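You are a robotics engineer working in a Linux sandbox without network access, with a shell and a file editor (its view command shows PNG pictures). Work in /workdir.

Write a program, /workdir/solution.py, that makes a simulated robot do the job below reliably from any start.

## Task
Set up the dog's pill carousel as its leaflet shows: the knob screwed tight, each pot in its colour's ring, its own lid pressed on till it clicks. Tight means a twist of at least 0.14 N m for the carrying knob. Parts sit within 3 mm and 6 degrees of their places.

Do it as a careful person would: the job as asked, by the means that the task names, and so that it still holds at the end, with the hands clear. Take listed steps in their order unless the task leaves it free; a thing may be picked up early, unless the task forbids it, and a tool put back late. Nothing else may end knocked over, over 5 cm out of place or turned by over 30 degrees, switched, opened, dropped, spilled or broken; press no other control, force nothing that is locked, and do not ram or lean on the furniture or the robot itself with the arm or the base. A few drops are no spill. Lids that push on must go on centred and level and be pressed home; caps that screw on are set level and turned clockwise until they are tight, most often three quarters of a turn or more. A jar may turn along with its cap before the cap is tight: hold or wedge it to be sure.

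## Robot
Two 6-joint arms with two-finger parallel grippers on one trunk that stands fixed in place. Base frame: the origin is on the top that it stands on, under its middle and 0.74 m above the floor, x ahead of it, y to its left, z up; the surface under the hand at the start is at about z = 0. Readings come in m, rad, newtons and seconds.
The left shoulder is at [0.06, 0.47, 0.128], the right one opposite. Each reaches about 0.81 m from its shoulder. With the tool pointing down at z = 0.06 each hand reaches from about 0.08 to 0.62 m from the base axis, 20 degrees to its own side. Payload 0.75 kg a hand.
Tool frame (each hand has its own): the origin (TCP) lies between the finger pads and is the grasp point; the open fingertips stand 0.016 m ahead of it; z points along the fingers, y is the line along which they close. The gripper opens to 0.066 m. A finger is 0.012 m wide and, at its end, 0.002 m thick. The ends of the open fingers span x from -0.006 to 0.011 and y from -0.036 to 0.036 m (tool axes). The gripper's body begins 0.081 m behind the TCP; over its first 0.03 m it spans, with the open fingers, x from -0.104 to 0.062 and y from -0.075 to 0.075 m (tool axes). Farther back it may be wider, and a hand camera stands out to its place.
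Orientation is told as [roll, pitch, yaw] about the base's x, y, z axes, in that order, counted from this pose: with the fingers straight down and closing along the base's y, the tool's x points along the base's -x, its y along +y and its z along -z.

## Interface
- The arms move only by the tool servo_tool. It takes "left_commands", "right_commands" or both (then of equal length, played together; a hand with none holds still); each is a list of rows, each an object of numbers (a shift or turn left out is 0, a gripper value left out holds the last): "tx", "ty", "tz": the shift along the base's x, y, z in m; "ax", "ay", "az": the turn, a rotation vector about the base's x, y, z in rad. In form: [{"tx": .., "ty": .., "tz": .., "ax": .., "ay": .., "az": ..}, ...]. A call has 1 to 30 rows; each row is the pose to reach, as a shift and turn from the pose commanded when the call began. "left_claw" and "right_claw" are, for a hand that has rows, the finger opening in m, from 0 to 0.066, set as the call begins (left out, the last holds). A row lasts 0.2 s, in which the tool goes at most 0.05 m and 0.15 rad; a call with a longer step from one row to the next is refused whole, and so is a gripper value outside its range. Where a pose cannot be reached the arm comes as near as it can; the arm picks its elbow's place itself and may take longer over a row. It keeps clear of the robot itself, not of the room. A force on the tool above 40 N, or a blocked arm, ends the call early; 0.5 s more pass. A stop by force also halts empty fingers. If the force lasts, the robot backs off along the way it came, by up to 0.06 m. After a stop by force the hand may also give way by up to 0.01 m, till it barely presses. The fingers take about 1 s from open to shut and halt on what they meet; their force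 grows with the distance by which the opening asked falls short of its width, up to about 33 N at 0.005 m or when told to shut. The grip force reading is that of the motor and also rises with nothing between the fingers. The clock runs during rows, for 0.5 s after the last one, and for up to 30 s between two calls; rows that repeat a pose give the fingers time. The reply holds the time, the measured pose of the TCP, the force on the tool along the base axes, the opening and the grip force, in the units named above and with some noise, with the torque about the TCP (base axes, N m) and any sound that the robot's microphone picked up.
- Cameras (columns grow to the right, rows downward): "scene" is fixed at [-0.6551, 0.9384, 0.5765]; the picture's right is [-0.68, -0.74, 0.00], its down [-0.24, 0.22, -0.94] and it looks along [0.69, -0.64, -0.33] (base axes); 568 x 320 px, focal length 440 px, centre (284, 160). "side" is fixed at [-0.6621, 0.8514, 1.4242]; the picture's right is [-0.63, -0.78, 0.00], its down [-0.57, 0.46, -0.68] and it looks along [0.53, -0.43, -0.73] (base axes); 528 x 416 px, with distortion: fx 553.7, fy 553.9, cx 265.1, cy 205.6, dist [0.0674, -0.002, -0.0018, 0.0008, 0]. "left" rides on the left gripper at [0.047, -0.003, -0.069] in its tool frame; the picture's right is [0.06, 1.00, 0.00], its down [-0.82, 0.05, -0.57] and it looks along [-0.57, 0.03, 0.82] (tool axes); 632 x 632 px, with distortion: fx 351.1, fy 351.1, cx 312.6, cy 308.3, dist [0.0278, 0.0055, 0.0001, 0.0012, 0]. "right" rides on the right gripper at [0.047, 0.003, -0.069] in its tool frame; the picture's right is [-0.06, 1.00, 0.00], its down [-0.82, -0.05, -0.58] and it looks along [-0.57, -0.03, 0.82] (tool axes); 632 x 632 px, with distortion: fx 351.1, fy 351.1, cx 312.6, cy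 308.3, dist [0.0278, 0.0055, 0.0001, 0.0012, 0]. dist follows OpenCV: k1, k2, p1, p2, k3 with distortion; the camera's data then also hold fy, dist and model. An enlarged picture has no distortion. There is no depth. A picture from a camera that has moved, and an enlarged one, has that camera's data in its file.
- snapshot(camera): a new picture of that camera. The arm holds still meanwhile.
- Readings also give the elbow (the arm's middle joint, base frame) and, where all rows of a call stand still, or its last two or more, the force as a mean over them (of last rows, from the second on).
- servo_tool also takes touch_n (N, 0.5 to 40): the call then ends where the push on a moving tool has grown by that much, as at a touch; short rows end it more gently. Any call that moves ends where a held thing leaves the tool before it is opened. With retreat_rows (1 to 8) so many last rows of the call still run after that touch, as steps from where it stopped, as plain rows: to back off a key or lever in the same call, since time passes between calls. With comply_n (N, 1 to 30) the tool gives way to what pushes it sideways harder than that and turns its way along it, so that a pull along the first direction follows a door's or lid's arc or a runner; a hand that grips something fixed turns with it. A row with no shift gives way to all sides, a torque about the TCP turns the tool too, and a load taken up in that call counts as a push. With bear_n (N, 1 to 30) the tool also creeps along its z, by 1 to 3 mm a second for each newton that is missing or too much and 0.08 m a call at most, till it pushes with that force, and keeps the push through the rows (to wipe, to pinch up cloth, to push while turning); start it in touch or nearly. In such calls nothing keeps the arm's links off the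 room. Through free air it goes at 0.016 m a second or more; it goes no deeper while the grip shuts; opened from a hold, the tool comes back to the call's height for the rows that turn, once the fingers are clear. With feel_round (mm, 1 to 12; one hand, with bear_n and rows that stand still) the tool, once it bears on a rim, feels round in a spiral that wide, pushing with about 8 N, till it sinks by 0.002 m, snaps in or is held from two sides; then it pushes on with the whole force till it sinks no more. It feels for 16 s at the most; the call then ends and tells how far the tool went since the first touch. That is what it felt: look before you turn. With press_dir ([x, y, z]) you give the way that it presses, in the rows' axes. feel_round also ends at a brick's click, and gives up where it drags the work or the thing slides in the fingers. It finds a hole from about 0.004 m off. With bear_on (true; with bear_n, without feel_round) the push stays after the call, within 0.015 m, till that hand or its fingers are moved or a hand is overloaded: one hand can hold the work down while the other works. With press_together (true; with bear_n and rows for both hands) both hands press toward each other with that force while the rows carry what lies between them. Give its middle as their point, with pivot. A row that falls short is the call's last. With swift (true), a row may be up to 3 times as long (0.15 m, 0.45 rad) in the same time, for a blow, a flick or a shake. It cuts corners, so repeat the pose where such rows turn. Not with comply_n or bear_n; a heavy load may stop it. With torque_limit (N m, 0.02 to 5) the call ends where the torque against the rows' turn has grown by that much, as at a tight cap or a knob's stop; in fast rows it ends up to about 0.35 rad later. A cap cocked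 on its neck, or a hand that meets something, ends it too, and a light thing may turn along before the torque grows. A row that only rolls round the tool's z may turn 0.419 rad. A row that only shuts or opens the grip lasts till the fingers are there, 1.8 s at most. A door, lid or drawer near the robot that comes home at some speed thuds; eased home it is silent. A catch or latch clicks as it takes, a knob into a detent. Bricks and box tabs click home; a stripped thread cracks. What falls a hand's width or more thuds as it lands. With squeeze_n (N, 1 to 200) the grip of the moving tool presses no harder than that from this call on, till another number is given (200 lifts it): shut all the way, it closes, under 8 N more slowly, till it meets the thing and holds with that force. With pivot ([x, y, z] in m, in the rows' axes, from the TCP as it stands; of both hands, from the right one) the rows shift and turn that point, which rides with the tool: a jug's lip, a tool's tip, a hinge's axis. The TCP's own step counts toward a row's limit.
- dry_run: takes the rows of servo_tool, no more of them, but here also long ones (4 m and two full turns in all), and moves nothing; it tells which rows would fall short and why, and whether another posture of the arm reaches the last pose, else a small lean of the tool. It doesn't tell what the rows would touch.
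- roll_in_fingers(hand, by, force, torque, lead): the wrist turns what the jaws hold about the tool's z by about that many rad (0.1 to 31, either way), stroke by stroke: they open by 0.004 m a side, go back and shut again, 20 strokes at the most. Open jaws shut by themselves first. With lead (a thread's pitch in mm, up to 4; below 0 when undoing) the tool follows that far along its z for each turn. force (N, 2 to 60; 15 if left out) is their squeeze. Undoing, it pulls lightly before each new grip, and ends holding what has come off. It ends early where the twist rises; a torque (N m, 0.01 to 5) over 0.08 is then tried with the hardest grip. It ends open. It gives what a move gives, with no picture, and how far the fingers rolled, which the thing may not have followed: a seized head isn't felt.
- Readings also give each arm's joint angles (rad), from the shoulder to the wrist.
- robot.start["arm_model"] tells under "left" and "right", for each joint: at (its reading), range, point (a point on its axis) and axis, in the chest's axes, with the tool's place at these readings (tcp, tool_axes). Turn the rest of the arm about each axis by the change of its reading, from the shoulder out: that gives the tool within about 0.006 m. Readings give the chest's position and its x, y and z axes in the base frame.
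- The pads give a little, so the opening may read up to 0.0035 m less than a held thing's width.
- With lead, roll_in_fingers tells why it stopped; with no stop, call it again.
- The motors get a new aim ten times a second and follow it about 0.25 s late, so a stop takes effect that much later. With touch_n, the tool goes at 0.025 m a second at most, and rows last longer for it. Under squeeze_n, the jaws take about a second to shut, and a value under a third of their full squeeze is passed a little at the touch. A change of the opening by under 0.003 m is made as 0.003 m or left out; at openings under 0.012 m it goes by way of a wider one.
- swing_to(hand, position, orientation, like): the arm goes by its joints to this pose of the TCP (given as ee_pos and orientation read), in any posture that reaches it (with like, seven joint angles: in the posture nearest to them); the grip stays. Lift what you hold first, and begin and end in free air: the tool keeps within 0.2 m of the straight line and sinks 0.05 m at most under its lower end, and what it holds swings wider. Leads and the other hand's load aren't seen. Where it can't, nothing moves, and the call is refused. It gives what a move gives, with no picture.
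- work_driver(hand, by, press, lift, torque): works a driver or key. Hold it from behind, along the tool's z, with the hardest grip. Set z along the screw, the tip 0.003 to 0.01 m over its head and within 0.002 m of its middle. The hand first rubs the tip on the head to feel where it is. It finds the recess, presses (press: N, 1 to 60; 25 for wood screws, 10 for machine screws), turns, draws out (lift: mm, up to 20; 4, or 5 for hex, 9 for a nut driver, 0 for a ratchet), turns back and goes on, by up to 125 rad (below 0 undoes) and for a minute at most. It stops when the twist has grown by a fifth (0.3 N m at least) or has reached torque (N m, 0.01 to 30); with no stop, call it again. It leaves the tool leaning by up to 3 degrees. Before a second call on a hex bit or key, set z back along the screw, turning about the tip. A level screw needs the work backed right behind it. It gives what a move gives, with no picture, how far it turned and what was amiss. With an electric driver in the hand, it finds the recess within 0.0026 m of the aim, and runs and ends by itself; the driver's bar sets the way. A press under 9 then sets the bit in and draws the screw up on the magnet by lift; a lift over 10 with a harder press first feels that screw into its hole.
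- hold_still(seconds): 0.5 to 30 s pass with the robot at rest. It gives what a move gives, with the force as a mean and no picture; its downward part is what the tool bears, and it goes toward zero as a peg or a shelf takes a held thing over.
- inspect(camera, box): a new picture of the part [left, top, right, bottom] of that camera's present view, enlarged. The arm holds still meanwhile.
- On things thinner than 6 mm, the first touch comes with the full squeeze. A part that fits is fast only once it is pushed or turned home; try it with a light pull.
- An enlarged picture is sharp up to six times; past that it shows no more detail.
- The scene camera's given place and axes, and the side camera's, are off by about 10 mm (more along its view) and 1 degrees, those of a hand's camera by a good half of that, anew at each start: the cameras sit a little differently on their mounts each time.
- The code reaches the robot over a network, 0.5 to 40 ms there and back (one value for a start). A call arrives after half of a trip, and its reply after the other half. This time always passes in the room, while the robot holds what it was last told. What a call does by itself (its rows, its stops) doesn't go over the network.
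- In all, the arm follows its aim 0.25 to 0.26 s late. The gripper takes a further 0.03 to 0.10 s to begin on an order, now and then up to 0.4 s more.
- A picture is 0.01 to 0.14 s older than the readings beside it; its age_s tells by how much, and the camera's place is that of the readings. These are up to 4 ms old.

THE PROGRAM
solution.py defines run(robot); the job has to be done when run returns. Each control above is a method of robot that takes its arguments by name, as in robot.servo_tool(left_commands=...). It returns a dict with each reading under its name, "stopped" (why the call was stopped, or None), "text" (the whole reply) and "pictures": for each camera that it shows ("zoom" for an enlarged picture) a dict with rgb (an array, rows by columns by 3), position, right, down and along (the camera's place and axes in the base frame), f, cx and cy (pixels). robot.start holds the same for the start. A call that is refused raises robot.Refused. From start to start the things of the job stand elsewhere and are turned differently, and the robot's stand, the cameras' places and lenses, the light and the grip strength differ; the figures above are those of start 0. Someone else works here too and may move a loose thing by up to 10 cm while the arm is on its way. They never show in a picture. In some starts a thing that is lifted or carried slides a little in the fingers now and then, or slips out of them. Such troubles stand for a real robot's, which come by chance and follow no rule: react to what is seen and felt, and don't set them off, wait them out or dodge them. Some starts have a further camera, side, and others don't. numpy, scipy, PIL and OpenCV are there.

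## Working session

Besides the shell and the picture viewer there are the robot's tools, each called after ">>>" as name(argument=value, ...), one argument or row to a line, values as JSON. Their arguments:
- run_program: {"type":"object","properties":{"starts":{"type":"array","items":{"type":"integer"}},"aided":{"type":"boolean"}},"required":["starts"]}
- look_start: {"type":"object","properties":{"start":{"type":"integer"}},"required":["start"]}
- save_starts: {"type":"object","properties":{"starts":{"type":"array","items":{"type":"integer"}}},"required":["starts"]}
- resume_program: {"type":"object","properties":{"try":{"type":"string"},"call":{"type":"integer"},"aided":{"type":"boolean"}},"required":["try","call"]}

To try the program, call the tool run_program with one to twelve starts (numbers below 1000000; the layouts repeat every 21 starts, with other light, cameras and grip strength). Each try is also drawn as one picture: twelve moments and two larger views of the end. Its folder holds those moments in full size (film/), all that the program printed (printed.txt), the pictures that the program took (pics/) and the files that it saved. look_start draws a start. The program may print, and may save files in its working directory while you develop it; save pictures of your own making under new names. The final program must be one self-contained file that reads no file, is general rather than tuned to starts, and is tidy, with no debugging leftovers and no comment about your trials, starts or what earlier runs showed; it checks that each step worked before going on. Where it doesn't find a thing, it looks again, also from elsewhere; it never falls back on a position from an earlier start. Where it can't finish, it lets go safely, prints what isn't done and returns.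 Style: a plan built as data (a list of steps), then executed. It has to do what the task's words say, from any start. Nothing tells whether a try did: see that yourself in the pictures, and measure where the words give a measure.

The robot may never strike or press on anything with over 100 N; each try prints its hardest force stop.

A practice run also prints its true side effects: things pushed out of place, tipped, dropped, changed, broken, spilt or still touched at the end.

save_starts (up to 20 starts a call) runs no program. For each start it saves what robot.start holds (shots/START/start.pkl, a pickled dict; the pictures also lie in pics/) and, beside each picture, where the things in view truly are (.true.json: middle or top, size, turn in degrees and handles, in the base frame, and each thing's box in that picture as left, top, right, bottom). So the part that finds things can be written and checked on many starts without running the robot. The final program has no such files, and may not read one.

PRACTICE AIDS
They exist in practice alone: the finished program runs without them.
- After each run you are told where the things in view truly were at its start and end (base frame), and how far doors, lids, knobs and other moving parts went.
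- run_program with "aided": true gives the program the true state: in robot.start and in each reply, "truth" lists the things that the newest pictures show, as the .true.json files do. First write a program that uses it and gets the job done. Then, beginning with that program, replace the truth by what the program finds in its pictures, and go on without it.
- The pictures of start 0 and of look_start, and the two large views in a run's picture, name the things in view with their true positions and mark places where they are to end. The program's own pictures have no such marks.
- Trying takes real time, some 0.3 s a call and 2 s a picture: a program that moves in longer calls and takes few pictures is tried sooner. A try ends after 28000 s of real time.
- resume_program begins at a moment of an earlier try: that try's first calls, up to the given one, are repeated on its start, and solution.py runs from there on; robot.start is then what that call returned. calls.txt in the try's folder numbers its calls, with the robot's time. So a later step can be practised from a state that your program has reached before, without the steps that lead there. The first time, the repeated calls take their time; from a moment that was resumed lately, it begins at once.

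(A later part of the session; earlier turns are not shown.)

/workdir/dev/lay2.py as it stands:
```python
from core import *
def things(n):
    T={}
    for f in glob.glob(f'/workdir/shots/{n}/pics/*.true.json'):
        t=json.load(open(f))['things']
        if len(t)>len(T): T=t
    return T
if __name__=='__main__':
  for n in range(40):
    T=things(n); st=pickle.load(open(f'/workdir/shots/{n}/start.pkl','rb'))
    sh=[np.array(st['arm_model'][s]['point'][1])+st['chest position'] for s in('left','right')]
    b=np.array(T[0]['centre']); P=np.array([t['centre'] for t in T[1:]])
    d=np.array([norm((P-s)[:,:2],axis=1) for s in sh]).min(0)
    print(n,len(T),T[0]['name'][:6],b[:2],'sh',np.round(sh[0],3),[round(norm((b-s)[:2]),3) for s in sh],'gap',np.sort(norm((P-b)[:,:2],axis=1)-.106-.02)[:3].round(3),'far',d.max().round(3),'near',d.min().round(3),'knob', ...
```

```bash
cd /workdir/dev && cat build.py hooks.py ed.py mm.sh ins.py pr.py; grep -n "TROUBLE\|!!" ../runs/033_start70/out.txt | head -40; ls ../runs/033_start70
```

```text
"""build.py [final]: concatenate src into solution.py; the dev build keeps the log lines"""
import glob,re,sys,ast
final=len(sys.argv)>1
text='\n\n\n'.join(open(f).read().strip('\n') for f in sorted(glob.glob('/workdir/src/p*.py')))+'\n'
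if final:
    text=''.join(l for l in text.splitlines(True) if not re.search(r'(^|\W)log\(',l))
else:
    text+='\n\n'+open('/workdir/dev/hooks.py').read()
ast.parse(text)
open('/workdir/solution.py','w').write(text)
print(len(text.splitlines()),'lines; longest',max(map(len,text.splitlines())))
import pickle as _pickle
_out, _jobs, _calls = [], [], [0]
def log(*a):
    if not _out: _out.append(open('out.txt','w')); np.set_printoptions(linewidth=200,suppress=True)
    if isinstance(a[0],str) and a[0]=='  pic': print(f'  #{a[1]}',end='',file=_out[0])
    else: print(*a,file=_out[0],flush=True)
def _state(job):
    B=job.bench; key={id(p):k for k,p in B.parts.items()}
    arms=[dict({k:getattr(a,k) for k in 'mount shoulder lengths errors calibrated opening in_hand span command bias band way adrift'.split()},load=key.get(id(a.load)),reply={k:v for k,v in a.reply.items() if k not in('pictures','text','truth','arm_model')}) for a in job.arms]
    return dict(arms=arms,base=B.base,backdrop=B.backdrop,bare=B.bare,parts={k:dict(vars(p)) for k,p in B.parts.items()},shaken=job.shaken)
def _restore(job,s):
    B=job.bench; B.base,B.backdrop,B.bare,job.shaken=s['base'],s['backdrop'],s['bare'],s['shaken']
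    for k,d in s['parts'].items(): vars(B.parts[k]).update(d)
    for a,d in zip(job.arms,s['arms']): vars(a).update(d); a.load=B.parts.get(d['load'])
def _dump(job,tag):
    if job is not None: _jobs[:]=[job]
    if _jobs and _calls[0]>=0:
        with open('states.pkl','ab') as f: _pickle.dump((_calls[0],tag,_state(_jobs[0])),f)
    return _calls[0]
class _Counted:
    def __init__(s,robot): s._r=robot; s.start=robot.start; s.Refused=robot.Refused
    def __getattr__(s,k):
        def call(**kw):
            _calls[0]+=1
            return getattr(s._r,k)(**kw)
        return call
_run=run
def run(robot): _run(_Counted(robot))
def sub(f,a,b,n=1):
    import glob
    f=glob.glob(f'/workdir/src/{f}*.py')[0]
    s=open(f).read(); assert s.count(a)>=1,(f,a); assert n==0 or s.count(a)==n,(f,a,s.count(a)); open(f,'w').write(s.replace(a,b))
def between(f,a,b,new):
    """replace from the start of a up to (not including) b"""
    import glob
    f=glob.glob(f'/workdir/src/{f}*.py')[0]
    s=open(f).read(); assert s.count(a)==1,(f,a,s.count(a)); i=s.index(a); j=len(s) if b is None else s.index(b,i+1); open(f,'w').write(s[:i]+new+s[j:])
#!/bin/bash
# mm.sh rate seed starts...
r=$1; s=$2; shift 2
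printf '%s\n' "$@" | xargs -P2 -I{} sh -c "OMP_NUM_THREADS=1 timeout 900 python mock.py {} $r $s > mo/m{}_$s.txt 2>&1"
for n in "$@"; do echo "== $n"; grep -E "TROUBLE|RESULT|Error|>>>|Not done" mo/m${n}_$s.txt | cut -c1-170 | head -${H:-30}; done
import sys,re,glob,numpy as np
num=lambda s:[float(x) for x in re.findall(r'-?\d+\.?\d*',s)]
for r in sys.argv[1:]:
  for f in sorted(glob.glob(f'/workdir/runs/{r}*/out.txt')):
    print(f.split('/')[-2]); cur=None
    for l in open(f):
        l=re.sub(r'#\d+','',l).strip()
        m=re.match(r'the (.*) direct (\w+) ([\d.]+) lean ([\d.]+) .* q \[\[.*\], \[(.*)\]\]',l)
        if m:
            if cur: print(cur)
            q=num(m[5]); cur=f' {m[1]:11}{m[2][0]} c{float(m[3]):.1f} l{float(m[4]):.2f} e{q[2]:.2f}|'
        elif cur:
            k=l.split(' ')[0]
            if k in('enter','rest','felt','over','step'):
                v=num(l.split(']')[0]); cur+=f' {k[0]}{np.hypot(v[0],v[1]):.1f}/{v[2]:.0f}'
            elif k=='press': last=num(l)[0]; cur+=f' p{last:.0f}'
            elif 'snap' in l: cur+='*'
            elif k=='TROUBLE': cur+=' TROUBLE'
            elif k=='SLID': cur+=' SLID'
            elif k=='STEP' and 'check' in l: print(cur); cur=None
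    if cur: print(cur)
import sys,re,glob
num=lambda s:[float(x) for x in re.findall(r'-?\d+\.?\d*',s)]
for r in sys.argv[1:]:
  for f in sorted(glob.glob(f'/workdir/runs/{r}*/out.txt')):
    print(f.split('/')[-2]); cur=None
    for l in open(f):
        l=re.sub(r'#\d+','',l).strip(); k=l.split(' ')[0]
        if k=='STEP':
            if cur and 'lid on' in cur[:30]: print(cur[:230])
            cur=l[15:].split(' ')[0].ljust(7)+'lid on' if 'lid on' in l else None
        elif cur:
            v=num(l)
            if k=='rest': cur+=f' r{v[2]:.1f}({v[5]:.0f})'
            elif k=='press': cur+=f' {v[3]:.1f}({v[6]:.0f})'
            elif 'snap' in l: cur+=' *'
            elif k=='before': z=v[2]; cur+=' |'
            elif k=='let': cur+=f' up{v[2]-z:.1f}'
            elif k=='seat': cur+=f' seat{v[4]:.1f}'
44:  !! right 239.8 None row 7 (row 7: joint 5 at its end (1 is at the shoulder); short by 0.007 m and 0.0 rad) [-0.05  0.93  0.89  0.25  2.19  0.34]
45:TROUBLE screw the knob tight the right arm was stopped: row 7 (row 7: joint 5 at its end (1 is at the shoulder); short by 0.007 m and 0.0 rad) 239.8 
49:  !! right 242.0 None row 1 (row 1: joint 5 at its end (1 is at the shoulder); short by 0.009 m and 0.0 rad) [-0.05  0.92  0.9   0.25  2.19  0.34]
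50:TROUBLE screw the knob tight the right arm was stopped: row 1 (row 1: joint 5 at its end (1 is at the shoulder); short by 0.009 m and 0.0 rad) 242.0 
54:  !! right 244.2 None row 1 (row 1: joint 5 at its end (1 is at the shoulder); short by 0.009 m and 0.0 rad) [-0.05  0.91  0.9   0.25  2.18  0.34]
55:TROUBLE screw the knob tight the right arm was stopped: row 1 (row 1: joint 5 at its end (1 is at the shoulder); short by 0.009 m and 0.0 rad) 244.2 
59:  !! right 246.5 None row 1 (row 1: joint 5 at its end (1 is at the shoulder); short by 0.01 m and 0.0 rad) [-0.05  0.9   0.9   0.26  2.18  0.34]
60:TROUBLE screw the knob tight the right arm was stopped: row 1 (row 1: joint 5 at its end (1 is at the shoulder); short by 0.01 m and 0.0 rad) 246.5 
130:  !! right 493.2 None stopped in row 19 (right hand): the torque grew by the amount asked; the commanded pose is now the measured on [ 1.14  0.61  1.24 -0.02  1.3   0.12]
144:TROUBLE seat the purple pot the purple pot is not where it was 512.0 
280:  !! right 729.8 None stopped in row 4 (right hand): it sank and bears again, or is held from two sides; the commanded pose is now t [ 1.02  0.54  1.49 -0.    1.09 -0.74]
405:  !! left 910.6 snap None [-1.19  0.75  1.07  0.02  1.31  0.23]
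439:  !! left 980.0 snap None [-1.12  0.9   0.82  0.03  1.42  1.16]
476:  !! right 1038.2 snap None [ 1.02  0.69  1.19 -0.01  1.26 -1.78]
512:  !! right 1088.7 snap None [ 1.02  0.53  1.44  0.    1.17 -1.08]
548:  !! right 1134.8 snap None [ 1.14  0.44  1.58 -0.01  1.11 -0.09]
583:  !! right 1183.1 snap None [ 1.25  0.5   1.49 -0.02  1.14  0.89]
621:  !! left 1242.8 snap None [-1.28  0.79  1.01  0.01  1.34 -0.57]
calls.txt
film
film.png
out.txt
pics
printed.txt
solution.py
states.pkl
```

```bash
cd /workdir/dev && sed -n 25,75p ../runs/033_start70/out.txt | cut -c1-260; python - <<'E'
import pickle
s=pickle.load(open('/workdir/shots/0/start.pkl','rb'))
print(s['arm_model']['right']['range'], s['arm_model']['right']['at'])
print(s['arm_model']['left']['range'])
E
grep -h TROUBLE ../runs/033_*/out.txt | cut -c1-150; wc -l mock.py
```

```text
  #62  #64  #66  #68  #70  #73  #75  #77  #79  #81[ 0.2556 -0.0495  0.    ] [('the red pot', [0.307, 0.159, 0.017]), ('the orange pot', [0.43, 0.161, 0.017]), ('the yellow pot', [0.44, 0.002, 0.017]), ('the green pot', [0.291, 0.223, 0.017]), ('the blue pot', 
STEP have the base within reach 81
STEP screw the knob tight 81
  ideal right 0.0
the knob relay right 0.34 lean 0.9 at [ 0.429 -0.331  0.016] to [ 0.447 -0.453  0.073] q [[0.77, 0.42, 2.04, -1.09, 0.78, 2.12], [-0.07, 0.98, 0.94, 0.25, 2.09, 0.31]] t 192.2
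  #85  refit 0.85 178 [-0.2  0.1 -0.4  3.   2.2  0. ]
    settle [-1.  -0.9  0.2] 1.3
  #88  refit 0.53 146 [ 0.2  0.  -1.6  0.4  0.4 -0. ]
    settle [-1.1  1.7 -0.8] 2.1
    settle [-0.3  1.2 -0. ] 1.3
    settle [ 0.3 -0.5 -0.5] 0.7
  at grip [-0.1 -0.3  0.7  0.7 -5.   6.1] 0.062
  #93  refit 0.6 81 [-1.  -1.4 -2.9 11.6  0.3 -0. ]
  #95  held 0.62 0.82 81 [  0.2   0.4   2.5 -14.9  13.7  -0. ] 0.0299
  #97  held 0.83 0.8 81 [-0.1 -0.  -0.7 -0.5  3.6 -0. ] 0.0299
    settle [ 0.2 -0.2  0.6] 0.4
  down [-1.2  0.6  0.5  1.8  3.2 -5.5] [0.5, 0.7, 0.5]
  before [ 448.1 -451.7   75.1]
  let go [ 448.  -451.4   75. ] [-0.  -0.2 -0.2  1.  -2.   0.1] 0.062
  !! right 239.8 None row 7 (row 7: joint 5 at its end (1 is at the shoulder); short by 0.007 m and 0.0 rad) [-0.05  0.93  0.89  0.25  2.19  0.34]
TROUBLE screw the knob tight the right arm was stopped: row 7 (row 7: joint 5 at its end (1 is at the shoulder); short by 0.007 m and 0.0 rad) 239.8 
STEP screw the knob tight 102
  anchor False None [ 4.8 -3.3  5.1 -1.  -0.7 -0.3]
  anchor False None [ 0.6 -1.4  0.3  2.5 -3.9  2.2]
  !! right 242.0 None row 1 (row 1: joint 5 at its end (1 is at the shoulder); short by 0.009 m and 0.0 rad) [-0.05  0.92  0.9   0.25  2.19  0.34]
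TROUBLE screw the knob tight the right arm was stopped: row 1 (row 1: joint 5 at its end (1 is at the shoulder); short by 0.009 m and 0.0 rad) 242.0 
STEP screw the knob tight 105
  anchor False None [-0.4 -0.6  0.2 -0.  -1.5 -0.4]
  anchor False None [-0.3 -1.   1.1  1.7 -2.7 -0.5]
  !! right 244.2 None row 1 (row 1: joint 5 at its end (1 is at the shoulder); short by 0.009 m and 0.0 rad) [-0.05  0.91  0.9   0.25  2.18  0.34]
TROUBLE screw the knob tight the right arm was stopped: row 1 (row 1: joint 5 at its end (1 is at the shoulder); short by 0.009 m and 0.0 rad) 244.2 
STEP screw the knob tight 108
  anchor False None [0. 0. 0. 0. 0. 0.]
  anchor False None [ 0.7 -0.  -1.1 -0.6 -0.9 -0.9]
  !! right 246.5 None row 1 (row 1: joint 5 at its end (1 is at the shoulder); short by 0.01 m and 0.0 rad) [-0.05  0.9   0.9   0.26  2.18  0.34]
TROUBLE screw the knob tight the right arm was stopped: row 1 (row 1: joint 5 at its end (1 is at the shoulder); short by 0.01 m and 0.0 rad) 246.5 
STEP screw the knob tight 111
  anchor False None [-0.4  0.  -0.   0.   0.  -0.4]
  anchor False None [ 1.1 -1.7  1.  -1.2 -3.2 -1.1]
  route 6 0.0066 [0.032 0.171] [[-0.06, 0.91, 0.89, 0.28, 2.18, 0.34], [1.1, 0.75, 0.61, 0.08, 1.97, 0.42]]
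  #116  found base [ 0.256 -0.05  -0.   ] 0.81
  ideal right 0.0
the knob direct right 0.0 lean 0.0 at [ 0.44  -0.45   0.039] to [ 0.256 -0.05   0.097] q [[0.05, 0.38, 1.66, -0.0, 1.1, 0.05], [1.13, 0.61, 1.24, 0.0, 1.29, 0.08]] t 255.9
  #119  refit 0.74 118 [ 0.1  0.2 -0.6  0.5 -0.6  0. ]
    settle [-0.3 -1.3  1.6] 1.5
  #122  refit 0.82 165 [-0.2 -0.2 -0.3 -1.   2.3 -0. ]
    settle [ 0.6 -0.4 -0.5] 0.9
  at grip [-0.6 -0.5  0.5  0.3 -3.1  4.6] 0.062
  #125  refit 0.8 113 [ 0.3 -0.6  0.1  0.7  0.8 -0. ]
  #127  held 0.88 0.92 113 [-0.1 -0.  -0.3  2.9  8.  -0. ] 0.0292
  #129  held 0.87 0.85 113 [ 0.1 -0.  -0.2 -2.5  3.1  0. ] 0.0292
[[-3.05433, 3.05433], [-1.81514, 1.22173], [0.0, 0.0], [0.03491, 3.10669], [-3.05433, 3.05433], [-1.8326, 2.19911], [-3.05433, 3.05433]] [0.63966, -0.17401, 0.0, 1.59122, 0.00035, 1.74446, 0.63495]
[[-3.05433, 3.05433], [-1.81514, 1.22173], [0.0, 0.0], [0.03491, 3.10669], [-3.05433, 3.05433], [-1.8326, 2.19911], [-3.05433, 3.05433]]
TROUBLE screw the knob tight the right arm was stopped: row 7 (row 7: joint 5 at its end (1 is at the shoulder); short by 0.007 m and 0.0 rad) 239.8 
TROUBLE screw the knob tight the right arm was stopped: row 1 (row 1: joint 5 at its end (1 is at the shoulder); short by 0.009 m and 0.0 rad) 242.0 
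TROUBLE screw the knob tight the right arm was stopped: row 1 (row 1: joint 5 at its end (1 is at the shoulder); short by 0.009 m and 0.0 rad) 244.2 
TROUBLE screw the knob tight the right arm was stopped: row 1 (row 1: joint 5 at its end (1 is at the shoulder); short by 0.01 m and 0.0 rad) 246.5 
TROUBLE seat the purple pot the purple pot is not where it was 512.0 
148 mock.py
```

```bash
cd /workdir/dev && python ins.py 033 | cut -c1-140 | awk 'length>75 || /start/' | head -90
```

```text
033_start63
 purple lid r c1.4 l0.16 e1.45| SLID o1.4/23 o0.6/11 e0.3/3 r0.1/1 p8 p14* p20
 yellow lid r c0.5 l0.00 e1.74| o0.9/26 o1.2/12 e0.5/2 r0.2/2 p8 p14 p20* p25
033_start64
 yellow pot l c1.5 l0.16 e0.74| o2.0/26 o0.7/16 e1.4/10 r1.4/10 f1.2/0 r1.2/0
 blue lid   r c0.5 l0.00 e1.62| SLID o1.3/21 o0.6/12 e0.9/3 r1.1/2 p8 p14 p20* p25
 yellow lid r c1.1 l0.00 e1.49| o0.1/22 o0.2/12 e0.8/3 r1.2/2 p8 p14 p20* p25
 green lid  r c2.0 l0.00 e1.47| SLID o0.5/21 o0.5/12 e0.3/4 r0.8/1 p8 p14 p20* p25
033_start67
 blue lid   r c0.5 l0.00 e1.07| o0.8/22 o0.7/12 e1.1/8 r1.2/1 p8 p14 p20* p25
 purple lid r c0.5 l0.00 e1.35| o0.7/22 o0.4/12 e1.0/3 r0.6/2 p8 p14 p20* p25
 red lid    r c1.0 l0.08 e1.36| o1.6/21 SLID o0.6/13 e0.7/3 r1.1/1 p8 p14* p20
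 green lid  r c2.0 l0.00 e0.79| o0.2/21 o0.4/13 e0.2/4 r0.7/1 p8 p14 p20* p25
033_start68
 orange pot r c0.8 l0.00 e0.85| o0.9/23 o0.4/16 e0.9/10 r1.8/7 o0.7/15 e1.7/5 r2.1/0
 red lid    l c0.9 l0.08 e0.77| o2.6/24 o0.2/13 e0.4/2 r0.2/2 p8 p14 p20* p25
 green lid  r c0.5 l0.00 e1.03| o2.1/23 o0.7/12 e0.4/3 r1.3/2 p8 p14 p20* p25
033_start69
 blue pot   l c0.8 l0.00 e0.78| o0.2/24 o0.3/15 e0.6/10 r0.6/10 f0.6/0 r0.6/0
 purple pot l c0.8 l0.00 e0.84| o1.7/25 o0.6/14 e1.0/10 r0.9/10 f1.0/0 r1.2/0
 red pot    r c0.8 l0.00 e1.00| o2.6/26 o0.5/15 e0.8/10 r0.9/10 f1.1/-0 r1.2/-0
 orange pot r c0.8 l0.00 e1.29| o1.3/24 o0.1/15 e0.6/10 r0.9/10 f1.2/0 r1.1/0
 blue lid   r c1.0 l0.16 e1.23| o1.1/22 o0.3/13 e0.5/4 r0.3/2 p8 p14 p20* p25
 purple lid r c0.7 l0.00 e0.90| o1.1/22 o0.6/13 e1.1/2 r1.3/2 p8 p14 p20* p25
 pink lid   r c0.7 l0.00 e0.79| o0.8/19 o2.5/14 e1.5/5 r1.7/1 p8 p14 p20* p25
 orange lid r c0.5 l0.00 e1.27| o0.3/22 o0.7/12 e0.5/8 r0.2/8 f0.5/1 r0.8/2 p8 p14 p20* p25
 green lid  r c1.9 l0.00 e1.44| o0.7/22 o0.3/11 e0.5/3 r0.4/2 p8 p14 p20* p25
033_start70
 orange pot r c1.1 l0.00 e1.47| SLID o1.0/23 o0.0/15 e0.2/11 r0.4/11 f0.9/0 r0.8/0
 purple lid r c0.6 l0.00 e0.98| o0.7/22 o0.4/12 e0.4/3 r0.4/1 p8 p14 p20* p25
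 red lid    r c0.6 l0.00 e1.19| o0.7/22 o0.5/13 e0.7/3 r0.4/2 p8 p14 p20* p25
 orange lid r c0.5 l0.00 e1.45| SLID o0.3/19 o0.3/12 e0.2/3 r0.5/2 p8 p14 p20* p25
 blue lid   r c1.9 l0.00 e1.22| o1.7/21 o0.4/12 e0.5/3 r0.4/2 p8 p14 p20* p25
033_start71
 blue lid   r c0.5 l0.00 e1.41| o0.7/22 o0.2/12 e0.7/3 r0.8/2 p8 p14 p20* p25
 red lid    r c0.6 l0.00 e1.33| o1.1/22 o0.7/12 e0.7/3 r0.4/1 p8 p14 p20* p25
 orange lid r c0.6 l0.00 e1.56| SLID o0.5/22 o0.3/13 e0.4/2 r0.6/1 p8 p14 p20* p25
 yellow lid r c0.5 l0.00 e1.71| o0.4/22 o0.5/13 e0.3/3 r0.6/2 p8 p14 p20* p25
 green lid  r c1.9 l0.00 e1.64| SLID o1.3/21 o0.6/12 e1.0/4 r1.0/1 p8 p14* p20
033_start72
 green pot  r c1.0 l0.00 e0.83| o0.5/25 SLID o0.4/15 e0.6/9 r0.8/9 f3.4/0 r3.5/0
 red lid    l c0.6 l0.00 e1.14| o1.6/22 o0.6/12 e0.3/3 r0.5/1 p8 p14 p20* p25
033_start76
 blue lid   r c0.5 l0.00 e1.66| o0.8/22 o0.4/12 e0.4/3 r0.1/2 p8 p14 p20* p25
 purple lid r c1.0 l0.00 e1.48| o1.2/21 o0.4/12 e0.7/3 r0.6/2 p8 p14 p20* p25
 red lid    r c0.7 l0.00 e1.58| o1.4/23 SLID o0.4/12 e0.6/4 r0.3/0 p8 p14* p20
 yellow lid r c0.5 l0.00 e1.92| o1.2/23 o0.4/12 e0.1/3 r0.6/2 p8 p14 p20* p25
 green lid  r c1.9 l0.00 e1.86| o0.7/22 o0.4/12 e0.5/3 r0.2/2 p8 p14 p20* p25
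033_start78
 pink pot   l c1.2 l0.00 e0.61| o0.8/23 o0.3/15 e1.1/10 r1.0/10 f1.5/0 r1.5/0
 orange pot r c0.8 l0.00 e1.14| o1.6/24 o0.5/16 e0.1/11 r0.1/11 f0.9/0 r0.9/0
 green pot  l c2.3 l0.24 e0.67| o0.6/25 o0.6/16 e0.9/10 r0.9/10 f0.5/-0 r0.5/-0
 purple lid r c1.4 l0.16 e0.98| SLID o1.4/22 o0.1/11 e0.1/4 r1.5/3 p8 p14 p20* p25
 red lid    r c0.6 l0.00 e0.78| o0.9/20 o0.9/12 e0.4/3 r0.3/2 p8 p14 p20* p25
033_start79
 orange lid r c0.6 l0.00 e1.00| o1.7/20 o0.2/12 e0.6/2 r0.5/2 p8 p14 p20* p25
 yellow lid l c1.1 l0.16 e0.71| o0.9/21 o0.1/13 e0.5/3 r1.6/2 p8 p14 p20* p25
 blue lid   r c2.0 l0.00 e0.82| o0.4/20 o0.6/13 e0.8/2 r1.0/1 p8 p14 p20* p25
033_start83
 purple lid r c1.2 l0.16 e0.75| o0.8/20 o0.1/8 e0.2/1 r2.5/2 p8 p14 p20* p25
 pink lid   r c2.1 l0.16 e0.47| o0.6/21 o0.9/10 e1.1/2 r0.9/2 p8 p14 p20* p25
 red lid    r c2.2 l0.16 e0.43| o0.1/21 o0.7/11 e0.7/6 r4.2/8 o1.5/7 e0.8/4 r2.2/1 p8 p14* p20
 yellow lid r c0.7 l0.00 e1.08| o0.6/22 o0.1/13 e0.8/3 r0.9/2 p8 p14 p20* p25
```

```bash
cd /workdir && grep -H "TROUBLE" runs/0[23]*/out.txt | sed 's/runs\///; s/\/out.txt:TROUBLE//' | cut -c1-140 | awk '{k=$1; c[k]++; if (c[k]<=3) print}' | head -90
```

```text
021_start22 seat the orange pot the orange pot is not where it was 543.7
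021_start22 seat the orange pot the orange pot is not where it was 564.1
021_start22 seat the orange pot the orange pot is not where it was 588.8
021_start23 set the knob on its stud there is no good grip on the knob 182.2
021_start23 set the knob on its stud there is no good grip on the knob 193.6
021_start23 set the knob on its stud there is no good grip on the knob 199.7
021_start24 set the knob on its stud the fingers missed the knob 199.0
021_start24 set the knob on its stud the fingers missed the knob 222.3
021_start24 set the knob on its stud the fingers missed the knob 245.6
021_start25 calibrate the arms the left arm has no clear way 84.8
021_start25 calibrate the arms the left arm has no clear way 153.8
021_start25 calibrate the arms the left arm has no clear way 199.3
021_start26 press the blue lid on the right arm was stopped: stopped in row 5 (right hand): the held thing left the tool; the commanded pose
021_start26 press the pink lid on the pink lid is not to be seen 1104.4
021_start26 press the pink lid on the pink lid is not to be seen 1166.9
021_start27 set the knob on its stud the right arm was stopped: stopped in row 5 (right hand): the held thing left the tool; the commanded p
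021_start27 screw the knob tight the knob is not in its place 522.1
028_start23 survey the table The truth value of an array with more than one element is ambiguous. Use a.any() or a.all() 206.3 Traceback (mo
028_start23/out.txt:  #98  #100  #102  #104  #106  #109  #111  #113  #115  #117TROUBLE survey the table The truth value of an array with mor
028_start23/out.txt:  #124  #126  #128  #130  #132  #135  #137  #139  #141  #143TROUBLE survey the table The truth value of an array with mo
028_start23/out.txt:  #150  #152  #154  #156  #158  #161  #163  #165  #167  #169TROUBLE survey the table The truth value of an array with mo
028_start24/out.txt:  #56  #58  #60  #62  #64  #67  #69  #71  #73  #75TROUBLE survey the table The truth value of an array with more than on
028_start24/out.txt:  #82  #84  #86  #88  #90  #93  #95  #97  #99  #101TROUBLE survey the table The truth value of an array with more than o
028_start24/out.txt:  #108  #110  #112  #114  #116  #119  #121  #123  #125  #127TROUBLE survey the table The truth value of an array with mo
028_start39/out.txt:  #61  #63  #65  #67  #69  #72  #74  #76  #78  #80TROUBLE survey the table The truth value of an array with more than on
028_start39/out.txt:  #87  #89  #91  #93  #95  #98  #100  #102  #104  #106TROUBLE survey the table The truth value of an array with more tha
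028_start39/out.txt:  #113  #115  #117  #119  #121  #124  #126  #128  #130  #132TROUBLE survey the table The truth value of an array with mo
028_start41/out.txt:  #57  #59  #61  #63  #65  #68  #70  #72  #74  #76TROUBLE survey the table The truth value of an array with more than on
028_start41/out.txt:  #83  #85  #87  #89  #91  #94  #96  #98  #100  #102TROUBLE survey the table The truth value of an array with more than 
028_start41/out.txt:  #109  #111  #113  #115  #117  #120  #122  #124  #126  #128TROUBLE survey the table The truth value of an array with mo
029_start24 press the pink lid on the right arm was stopped: stopped in row 2 (right hand): the force on the tool passed its limit at 40 N (
029_start24 press the pink lid on the base is not where it was 1278.9 
029_start31 screw the knob tight the right arm was stopped: stopped in row 4 (right hand): the held thing left the tool; the commanded pose 
029_start34 seat the orange pot the orange pot is not where it was 592.4 
029_start34 press the orange lid on the hand does not get to the orange lid 1015.0 
029_start39 press the blue lid on the right arm was stopped: stopped in row 3 (right hand): the force on the tool passed its limit at 40 N (
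029_start41 press the pink lid on the pink lid is not home 1197.4 
029_start41 press the pink lid on the pink lid is not in its place 1265.5 
029_start41 press the pink lid on there is no good grip on the pink lid 1271.8 
030_start46 calibrate the arms the left arm has no clear way 71.4 
030_start46 calibrate the arms the left arm has no clear way 143.0 
030_start46 calibrate the arms the left arm has no clear way 208.6 
030_start50 screw the knob tight the knob is not where it was 200.3 
030_start50/out.txt:  #96  #98  #100  #102  #104  #106  #108  #110  #113  #115  #117  #119  #121TROUBLE screw the knob tight the knob is not
030_start51 seat the yellow pot the yellow pot sits askew 704.0 
030_start51 seat the green pot the green pot is not where it was 814.5 
030_start51 press the purple lid on the purple lid is not home 1001.8 
030_start55 screw the knob tight the right arm was stopped: stopped in row 4 (right hand): the held thing left the tool; the commanded pose 
030_start55 press the red lid on the red lid is not home 1056.9 
030_start55 press the red lid on the red lid is not home 1080.1 
030_start57 seat the green pot the green pot does not get over its place 875.9 
030_start57 press the purple lid on the purple lid has moved 1030.2 
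030_start58/out.txt:  #98  #100  #102  #104  #106  #109  #111  #113  #115  #117TROUBLE screw the knob tight the knob is not to be seen 233.7
030_start58/out.txt:  #124  #126  #128  #130  #132  #135  #137  #139  #141  #143TROUBLE screw the knob tight the knob is not to be seen 271.
030_start62 seat the red pot the red pot does not get over its place 679.4 
030_start62 press the purple lid on the purple lid does not get over its place 1058.4 
030_start62 press the pink lid on the pink lid does not get over its place 1184.3 
033_start70 screw the knob tight the right arm was stopped: row 7 (row 7: joint 5 at its end (1 is at the shoulder); short by 0.007 m and 0.
033_start70 screw the knob tight the right arm was stopped: row 1 (row 1: joint 5 at its end (1 is at the shoulder); short by 0.009 m and 0.
033_start70 screw the knob tight the right arm was stopped: row 1 (row 1: joint 5 at its end (1 is at the shoulder); short by 0.009 m and 0.
```

```bash
cd /workdir && for f in runs/033_*/out.txt; do echo $f; grep -E "  turn|  knob" $f | tail -12 | sed 's/#[0-9]*//g' | awk '{ if ($1=="turn") printf "%s ", $8; else printf "| %s", $0 }'; echo; done | cut -c1-220
```

```text
runs/033_start63/out.txt
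0.05] 0.06] |   knob 0.66 189 lift 1.2 [ 0.1 -0.2  1.2  0.2  0.8  0. ]0.07] 0.09] 0.1] |   knob 0.61 193 lift 0.1 [ 0.  -0.1  0.3 -0.2  0.4  0. ]0.11] -0.1] 0.09] 0.58] |   knob 0.39 148 lift -0.3 [-0.1  0.  -0.2  0.4 -0
runs/033_start64/out.txt
0.01] 0.09] |   knob 0.45 174 lift 1.4 [-0.   0.2  1.3 -0.5 -1.   0. ]0.05] 0.07] 0.06] |   knob 0.44 176 lift 0.2 [ 0.1  0.3  0.  -0.9 -0.8 -0. ]0.05] -0.03] 0.14] 0.64] |   knob 0.24 136 lift -0.6 [ 0.1  0.   0.  -0.4 
runs/033_start67/out.txt
0.1] 0.07] 0.09] 0.09] |   knob 0.45 185 lift 0.2 [ 0.   0.3  0.1 -1.2 -0.5 -0. ]0.08] -0.31] -0.05] 0.34] 0.32] 0.68] |   knob 0.28 141 lift -0.4 [ 0.  -0.  -0.4 -0.4  0.3  0. ]
runs/033_start68/out.txt
0.03] 0.06] 0.09] 0.08] |   knob 0.45 167 lift 0.1 [-0.1 -0.1  0.5  0.7 -0.2  0. ]0.05] -0.32] -0.13] 0.29] 0.35] 0.58] |   knob 0.23 130 lift 0.1 [-0.1  0.  -0.9  0.1 -0.6  0. ]
runs/033_start69/out.txt
|   knob 0.55 176 lift 1.5 [ 0.1 -0.2  1.5  0.   1.5 -0. ]0.06] 0.06] 0.03] |   knob 0.57 185 lift 0.4 [-0.  -0.1  0.5 -0.4  0.3  0. ]0.08] -0.27] -0.1] 0.31] 0.3] 0.63] |   knob 0.26 138 lift -0.1 [ 0.1 -0.   0.1  0.4  
runs/033_start70/out.txt
0.03] 0.08] 0.1] |   knob 0.62 171 lift 0.4 [ 0.1 -0.3  0.3  2.4  0.1 -0. ]0.06] -0.29] -0.1] 0.29] 0.32] 0.39] 0.53] |   knob 0.3 135 lift -0.3 [ 0.1 -0.  -0.2  0.2 -0.4  0. ]
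runs/033_start71/out.txt
0.1] |   knob 0.52 175 lift 1.1 [ 0.1 -0.2  0.9 -0.2  0.5 -0. ]0.06] 0.08] 0.08] 0.08] |   knob 0.5 177 lift -0.2 [ 0.  -0.2 -0.2  0.6 -0.1  0. ]0.09] 0.18] 0.16] 0.54] |   knob 0.26 136 lift -0.5 [ 0.   0.1 -1.4  0.3  0
runs/033_start72/out.txt
|   knob 0.49 193 lift 1.2 [-0.1  0.1  1.5  0.2 -0.5 -0. ]0.09] 0.1] 0.05] 0.07] |   knob 0.47 190 lift 0.4 [-0.   0.1  0.4 -0.5  0.3 -0. ]0.08] -0.14] -0.05] 0.35] 0.51] |   knob 0.21 148 lift -0.1 [-0.  -0.1 -1.   0.4 
runs/033_start76/out.txt
0.08] |   knob 0.61 196 lift 1.3 [ 0.1 -0.2  1.2 -0.1  1.2 -0. ]0.07] 0.06] 0.1] |   knob 0.59 197 lift 0.2 [ 0.1 -0.1  0.3 -0.3  0.8 -0. ]0.1] -0.22] -0.09] 0.28] 0.49] |   knob 0.36 149 lift -0.3 [ 0.1 -0.2  0.1  1.4 -
runs/033_start78/out.txt
0.06] |   knob 0.56 177 lift 1.4 [ 0.  -0.1  1.5  0.7  0.3 -0. ]0.05] 0.09] 0.03] |   knob 0.62 175 lift 0.4 [ 0.1 -0.2  0.3  1.6  0.5  0. ]0.06] -0.3] 0.12] 0.3] 0.46] |   knob 0.32 138 lift -0.2 [-0.1  0.  -0.7 -0.4  0
runs/033_start79/out.txt
0.08] 0.07] 0.08] 0.04] |   knob 0.48 164 lift 0.3 [-0.   0.2  0.3 -0.7 -0.1 -0. ]0.11] -0.29] -0.05] 0.31] 0.4] 0.77] |   knob 0.24 132 lift -0.2 [ 0.1 -0.  -0.5 -0.2  0.9  0. ]
runs/033_start83/out.txt
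|   knob 0.42 177 lift 1.0 [-0.1 -0.2  1.2  0.7  0.4 -0. ]0.07] 0.09] 0.11] 0.06] |   knob 0.41 183 lift 0.1 [-0.1 -0.2  0.1  0.5  0.2  0. ]0.1] -0.31] 0.2] 0.31] 0.63] |   knob 0.24 134 lift -0.4 [-0.  -0.  -1.4  0.7 -0
```

```bash
cd /workdir && grep -l -i "crack" runs/*/out.txt runs/*/printed.txt runs/*/calls.txt 2>/dev/null | head; python - <<'E'
import glob,re
for f in sorted(glob.glob('/workdir/runs/*/out.txt')):
    v=[float(m) for m in re.findall(r'turn [-\d.]+ \[[^\]]*\] \[[^,]*, [^,]*, ([-\d.]+)\]',open(f).read())]
    if v: print(f.split('/')[-2],max(v),end='; ')
E
echo; grep -E "  turn|torque" runs/033_start79/out.txt | tail -8; grep -E "  turn|torque" runs/033_start64/out.txt | tail -6
```

```text
019_start0 0.56; 021_start22 0.58; 021_start26 0.66; 021_start27 0.52; 029_start23 0.5; 029_start24 0.66; 029_start30 0.45; 029_start31 0.62; 029_start34 0.46; 029_start37 0.53; 029_start39 0.58; 029_start41 0.71; 030_start44 0.44; 030_start45 0.44; 030_start50 0.59; 030_start51 0.51; 030_start52 0.57; 030_start53 0.58; 030_start55 0.57; 030_start57 0.81; 030_start58 0.47; 030_start60 0.51; 030_start62 0.59; 033_start63 0.58; 033_start64 0.64; 033_start67 0.68; 033_start68 0.58; 033_start69 0.63; 033_start70 0.53; 033_start71 0.54; 033_start72 0.51; 033_start76 0.49; 033_start78 0.46; 033_start79 0.77; 033_start83 0.63; 
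  turn 2.74 [-0.4, 0.2, 5.0] [0.0, -0.03, 0.04] lift 0.3
  turn -0.91 [0.3, -0.5, 1.2] [0.18, -0.31, 0.11] lift -0.1
  !! right 449.6 None stopped in row 11 (right hand): the torque grew by the amount asked; the commanded pose is now the measured on [ 0.93  0.78  0.96 -0.09  1.41 -0.41]
  turn -0.37 [0.4, 0.6, 1.0] [-0.01, 0.15, -0.29] lift -0.2
  turn -0.37 [0.4, 0.4, 0.9] [-0.13, 0.0, -0.05] lift -0.2
  turn -0.36 [0.7, 0.9, 1.3] [-0.09, 0.1, 0.31] lift -0.2
  turn -0.36 [0.9, 0.1, 1.1] [-0.04, 0.05, 0.4] lift -0.2
  turn -0.35 [1.7, -0.4, 1.4] [-0.04, 0.08, 0.77] lift -0.2
  turn 2.64 [-0.2, -0.5, 2.9] [0.05, -0.16, 0.06] lift 0.2
  turn -0.92 [1.6, 2.2, 0.1] [-0.03, 0.06, 0.05] lift -0.3
  !! right 431.8 None stopped in row 22 (right hand): the torque grew by the amount asked; the commanded pose is now the measured on [ 1.09  0.33  1.66 -0.05  1.16  0.36]
  turn 0.31 [0.1, -0.5, -1.0] [0.1, -0.02, -0.03] lift -0.6
  turn 0.31 [-0.5, -1.4, -0.5] [0.19, -0.02, 0.14] lift -0.6
  turn 0.31 [1.3, -0.9, 1.2] [0.14, 0.27, 0.64] lift -0.6
```

```bash
cd /workdir && for s in 79 64 78 76 63; do echo == $s; grep -n -E "  turn|  knob|  base|torque" runs/033_start$s/out.txt | awk -F: '{print $2}' | sed 's/#[0-9]*//g' | awk '/torque grew/{f=1} f&&n<10{print; n++}' | cut -c1-130; done; cat runs/033_start79/printed.txt | head -30
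```

```text
== 79
== 64
== 78
== 76
== 63
The pill carousel is set up.
```

```bash
cd /workdir && for s in 79 64 78 76 63 67 70; do echo == $s; sed 's/#[0-9]*//g' runs/033_start$s/out.txt | awk '/torque grew/{f=1} f&&n<9&&/turn|knob|base/{print; n++} /STEP seat/{exit}' | cut -c1-130; done
```

```text
== 79
  turn -0.37 [0.4, 0.6, 1.0] [-0.01, 0.15, -0.29] lift -0.2
  turn -0.37 [0.4, 0.4, 0.9] [-0.13, 0.0, -0.05] lift -0.2
  turn -0.36 [0.7, 0.9, 1.3] [-0.09, 0.1, 0.31] lift -0.2
  turn -0.36 [0.9, 0.1, 1.1] [-0.04, 0.05, 0.4] lift -0.2
  turn -0.35 [1.7, -0.4, 1.4] [-0.04, 0.08, 0.77] lift -0.2
    base 0.83 792 [  0.1   0.1  -0.2  -5.    0.5 -17.5]
  knob 0.24 132 lift -0.2 [ 0.1 -0.  -0.5 -0.2  0.9  0. ]
== 64
  turn 0.31 [0.1, -0.5, -1.0] [0.1, -0.02, -0.03] lift -0.6
  turn 0.31 [-0.5, -1.4, -0.5] [0.19, -0.02, 0.14] lift -0.6
  turn 0.31 [1.3, -0.9, 1.2] [0.14, 0.27, 0.64] lift -0.6
    base 0.88 781 [-0.6  0.1 -0.1 -1.7 -3.5 -8.3]
  knob 0.24 136 lift -0.6 [ 0.1  0.   0.  -0.4  0.8  0. ]
== 78
  turn -0.15 [-0.2, -0.3, -2.2] [0.09, -0.06, -0.3] lift -0.2
  turn -0.15 [-0.9, -1.4, -1.6] [0.07, -0.03, 0.12] lift -0.2
  turn -0.14 [0.5, -0.1, -1.3] [0.12, 0.05, 0.3] lift -0.2
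  turn -0.13 [0.4, -1.1, -0.9] [0.14, 0.07, 0.46] lift -0.2
    base 0.91 801 [-0.4 -0.8 -0.   1.6  2.3  0.1]
  knob 0.32 138 lift -0.2 [-0.1  0.  -0.7 -0.4  0.4  0. ]
== 76
  turn 0.31 [0.7, 0.7, -0.9] [0.01, 0.03, -0.22] lift -0.3
  turn 0.31 [-0.2, -0.3, -1.6] [0.01, -0.05, -0.09] lift -0.3
  turn 0.31 [0.3, 0.0, -0.3] [0.02, -0.02, 0.28] lift -0.3
  turn 0.31 [1.2, -0.9, -0.5] [0.05, 0.04, 0.49] lift -0.3
    base 0.86 806 [-0.4  0.1 -0.3  0.7  1.5  0.2]
  knob 0.36 149 lift -0.3 [ 0.1 -0.2  0.1  1.4 -1.4  0. ]
== 63
  turn 0.07 [-1.1, -0.2, -1.5] [0.12, -0.12, -0.1] lift -0.3
  turn 0.07 [0.4, -0.1, 0.0] [-0.1, 0.08, 0.09] lift -0.3
  turn 0.07 [0.4, -0.7, -0.3] [0.06, 0.14, 0.58] lift -0.3
    base 0.9 810 [-0.3  0.3 -0.   2.  -1.4  0.2]
  knob 0.39 148 lift -0.3 [-0.1  0.  -0.2  0.4 -0.8 -0. ]
== 67
  turn -0.04 [-0.5, -0.7, -0.2] [-0.1, -0.22, -0.31] lift -0.4
  turn -0.04 [-1.6, -1.1, -4.1] [0.09, -0.17, -0.05] lift -0.4
  turn -0.04 [-1.0, -2.0, -4.4] [0.11, -0.15, 0.34] lift -0.4
  turn -0.03 [0.8, 0.4, -0.4] [-0.12, -0.05, 0.32] lift -0.4
  turn -0.02 [2.3, 2.4, 2.7] [-0.13, 0.04, 0.68] lift -0.4
    base 0.86 827 [-0.  -0.1 -0.4 -0.4  0.  -1.2]
  knob 0.28 141 lift -0.4 [ 0.  -0.  -0.4 -0.4  0.3  0. ]
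== 70
  turn 0.11 [-0.3, 2.0, 1.2] [-0.08, 0.01, -0.29] lift -0.3
  turn 0.11 [-0.9, -1.2, -1.3] [-0.01, -0.02, -0.1] lift -0.3
  turn 0.11 [0.9, 0.9, 0.9] [0.01, 0.02, 0.29] lift -0.3
  turn 0.13 [0.9, 1.0, 0.8] [-0.02, 0.06, 0.32] lift -0.3
  turn 0.14 [1.2, 0.2, 0.5] [-0.03, 0.09, 0.39] lift -0.3
  turn 0.16 [0.9, 0.6, 0.2] [0.0, 0.07, 0.53] lift -0.3
    base 0.92 816 [-0.3  0.3 -0.1 -0.5  3.1 -0.4]
  knob 0.3 135 lift -0.3 [ 0.1 -0.  -0.2  0.2 -0.4  0. ]
```

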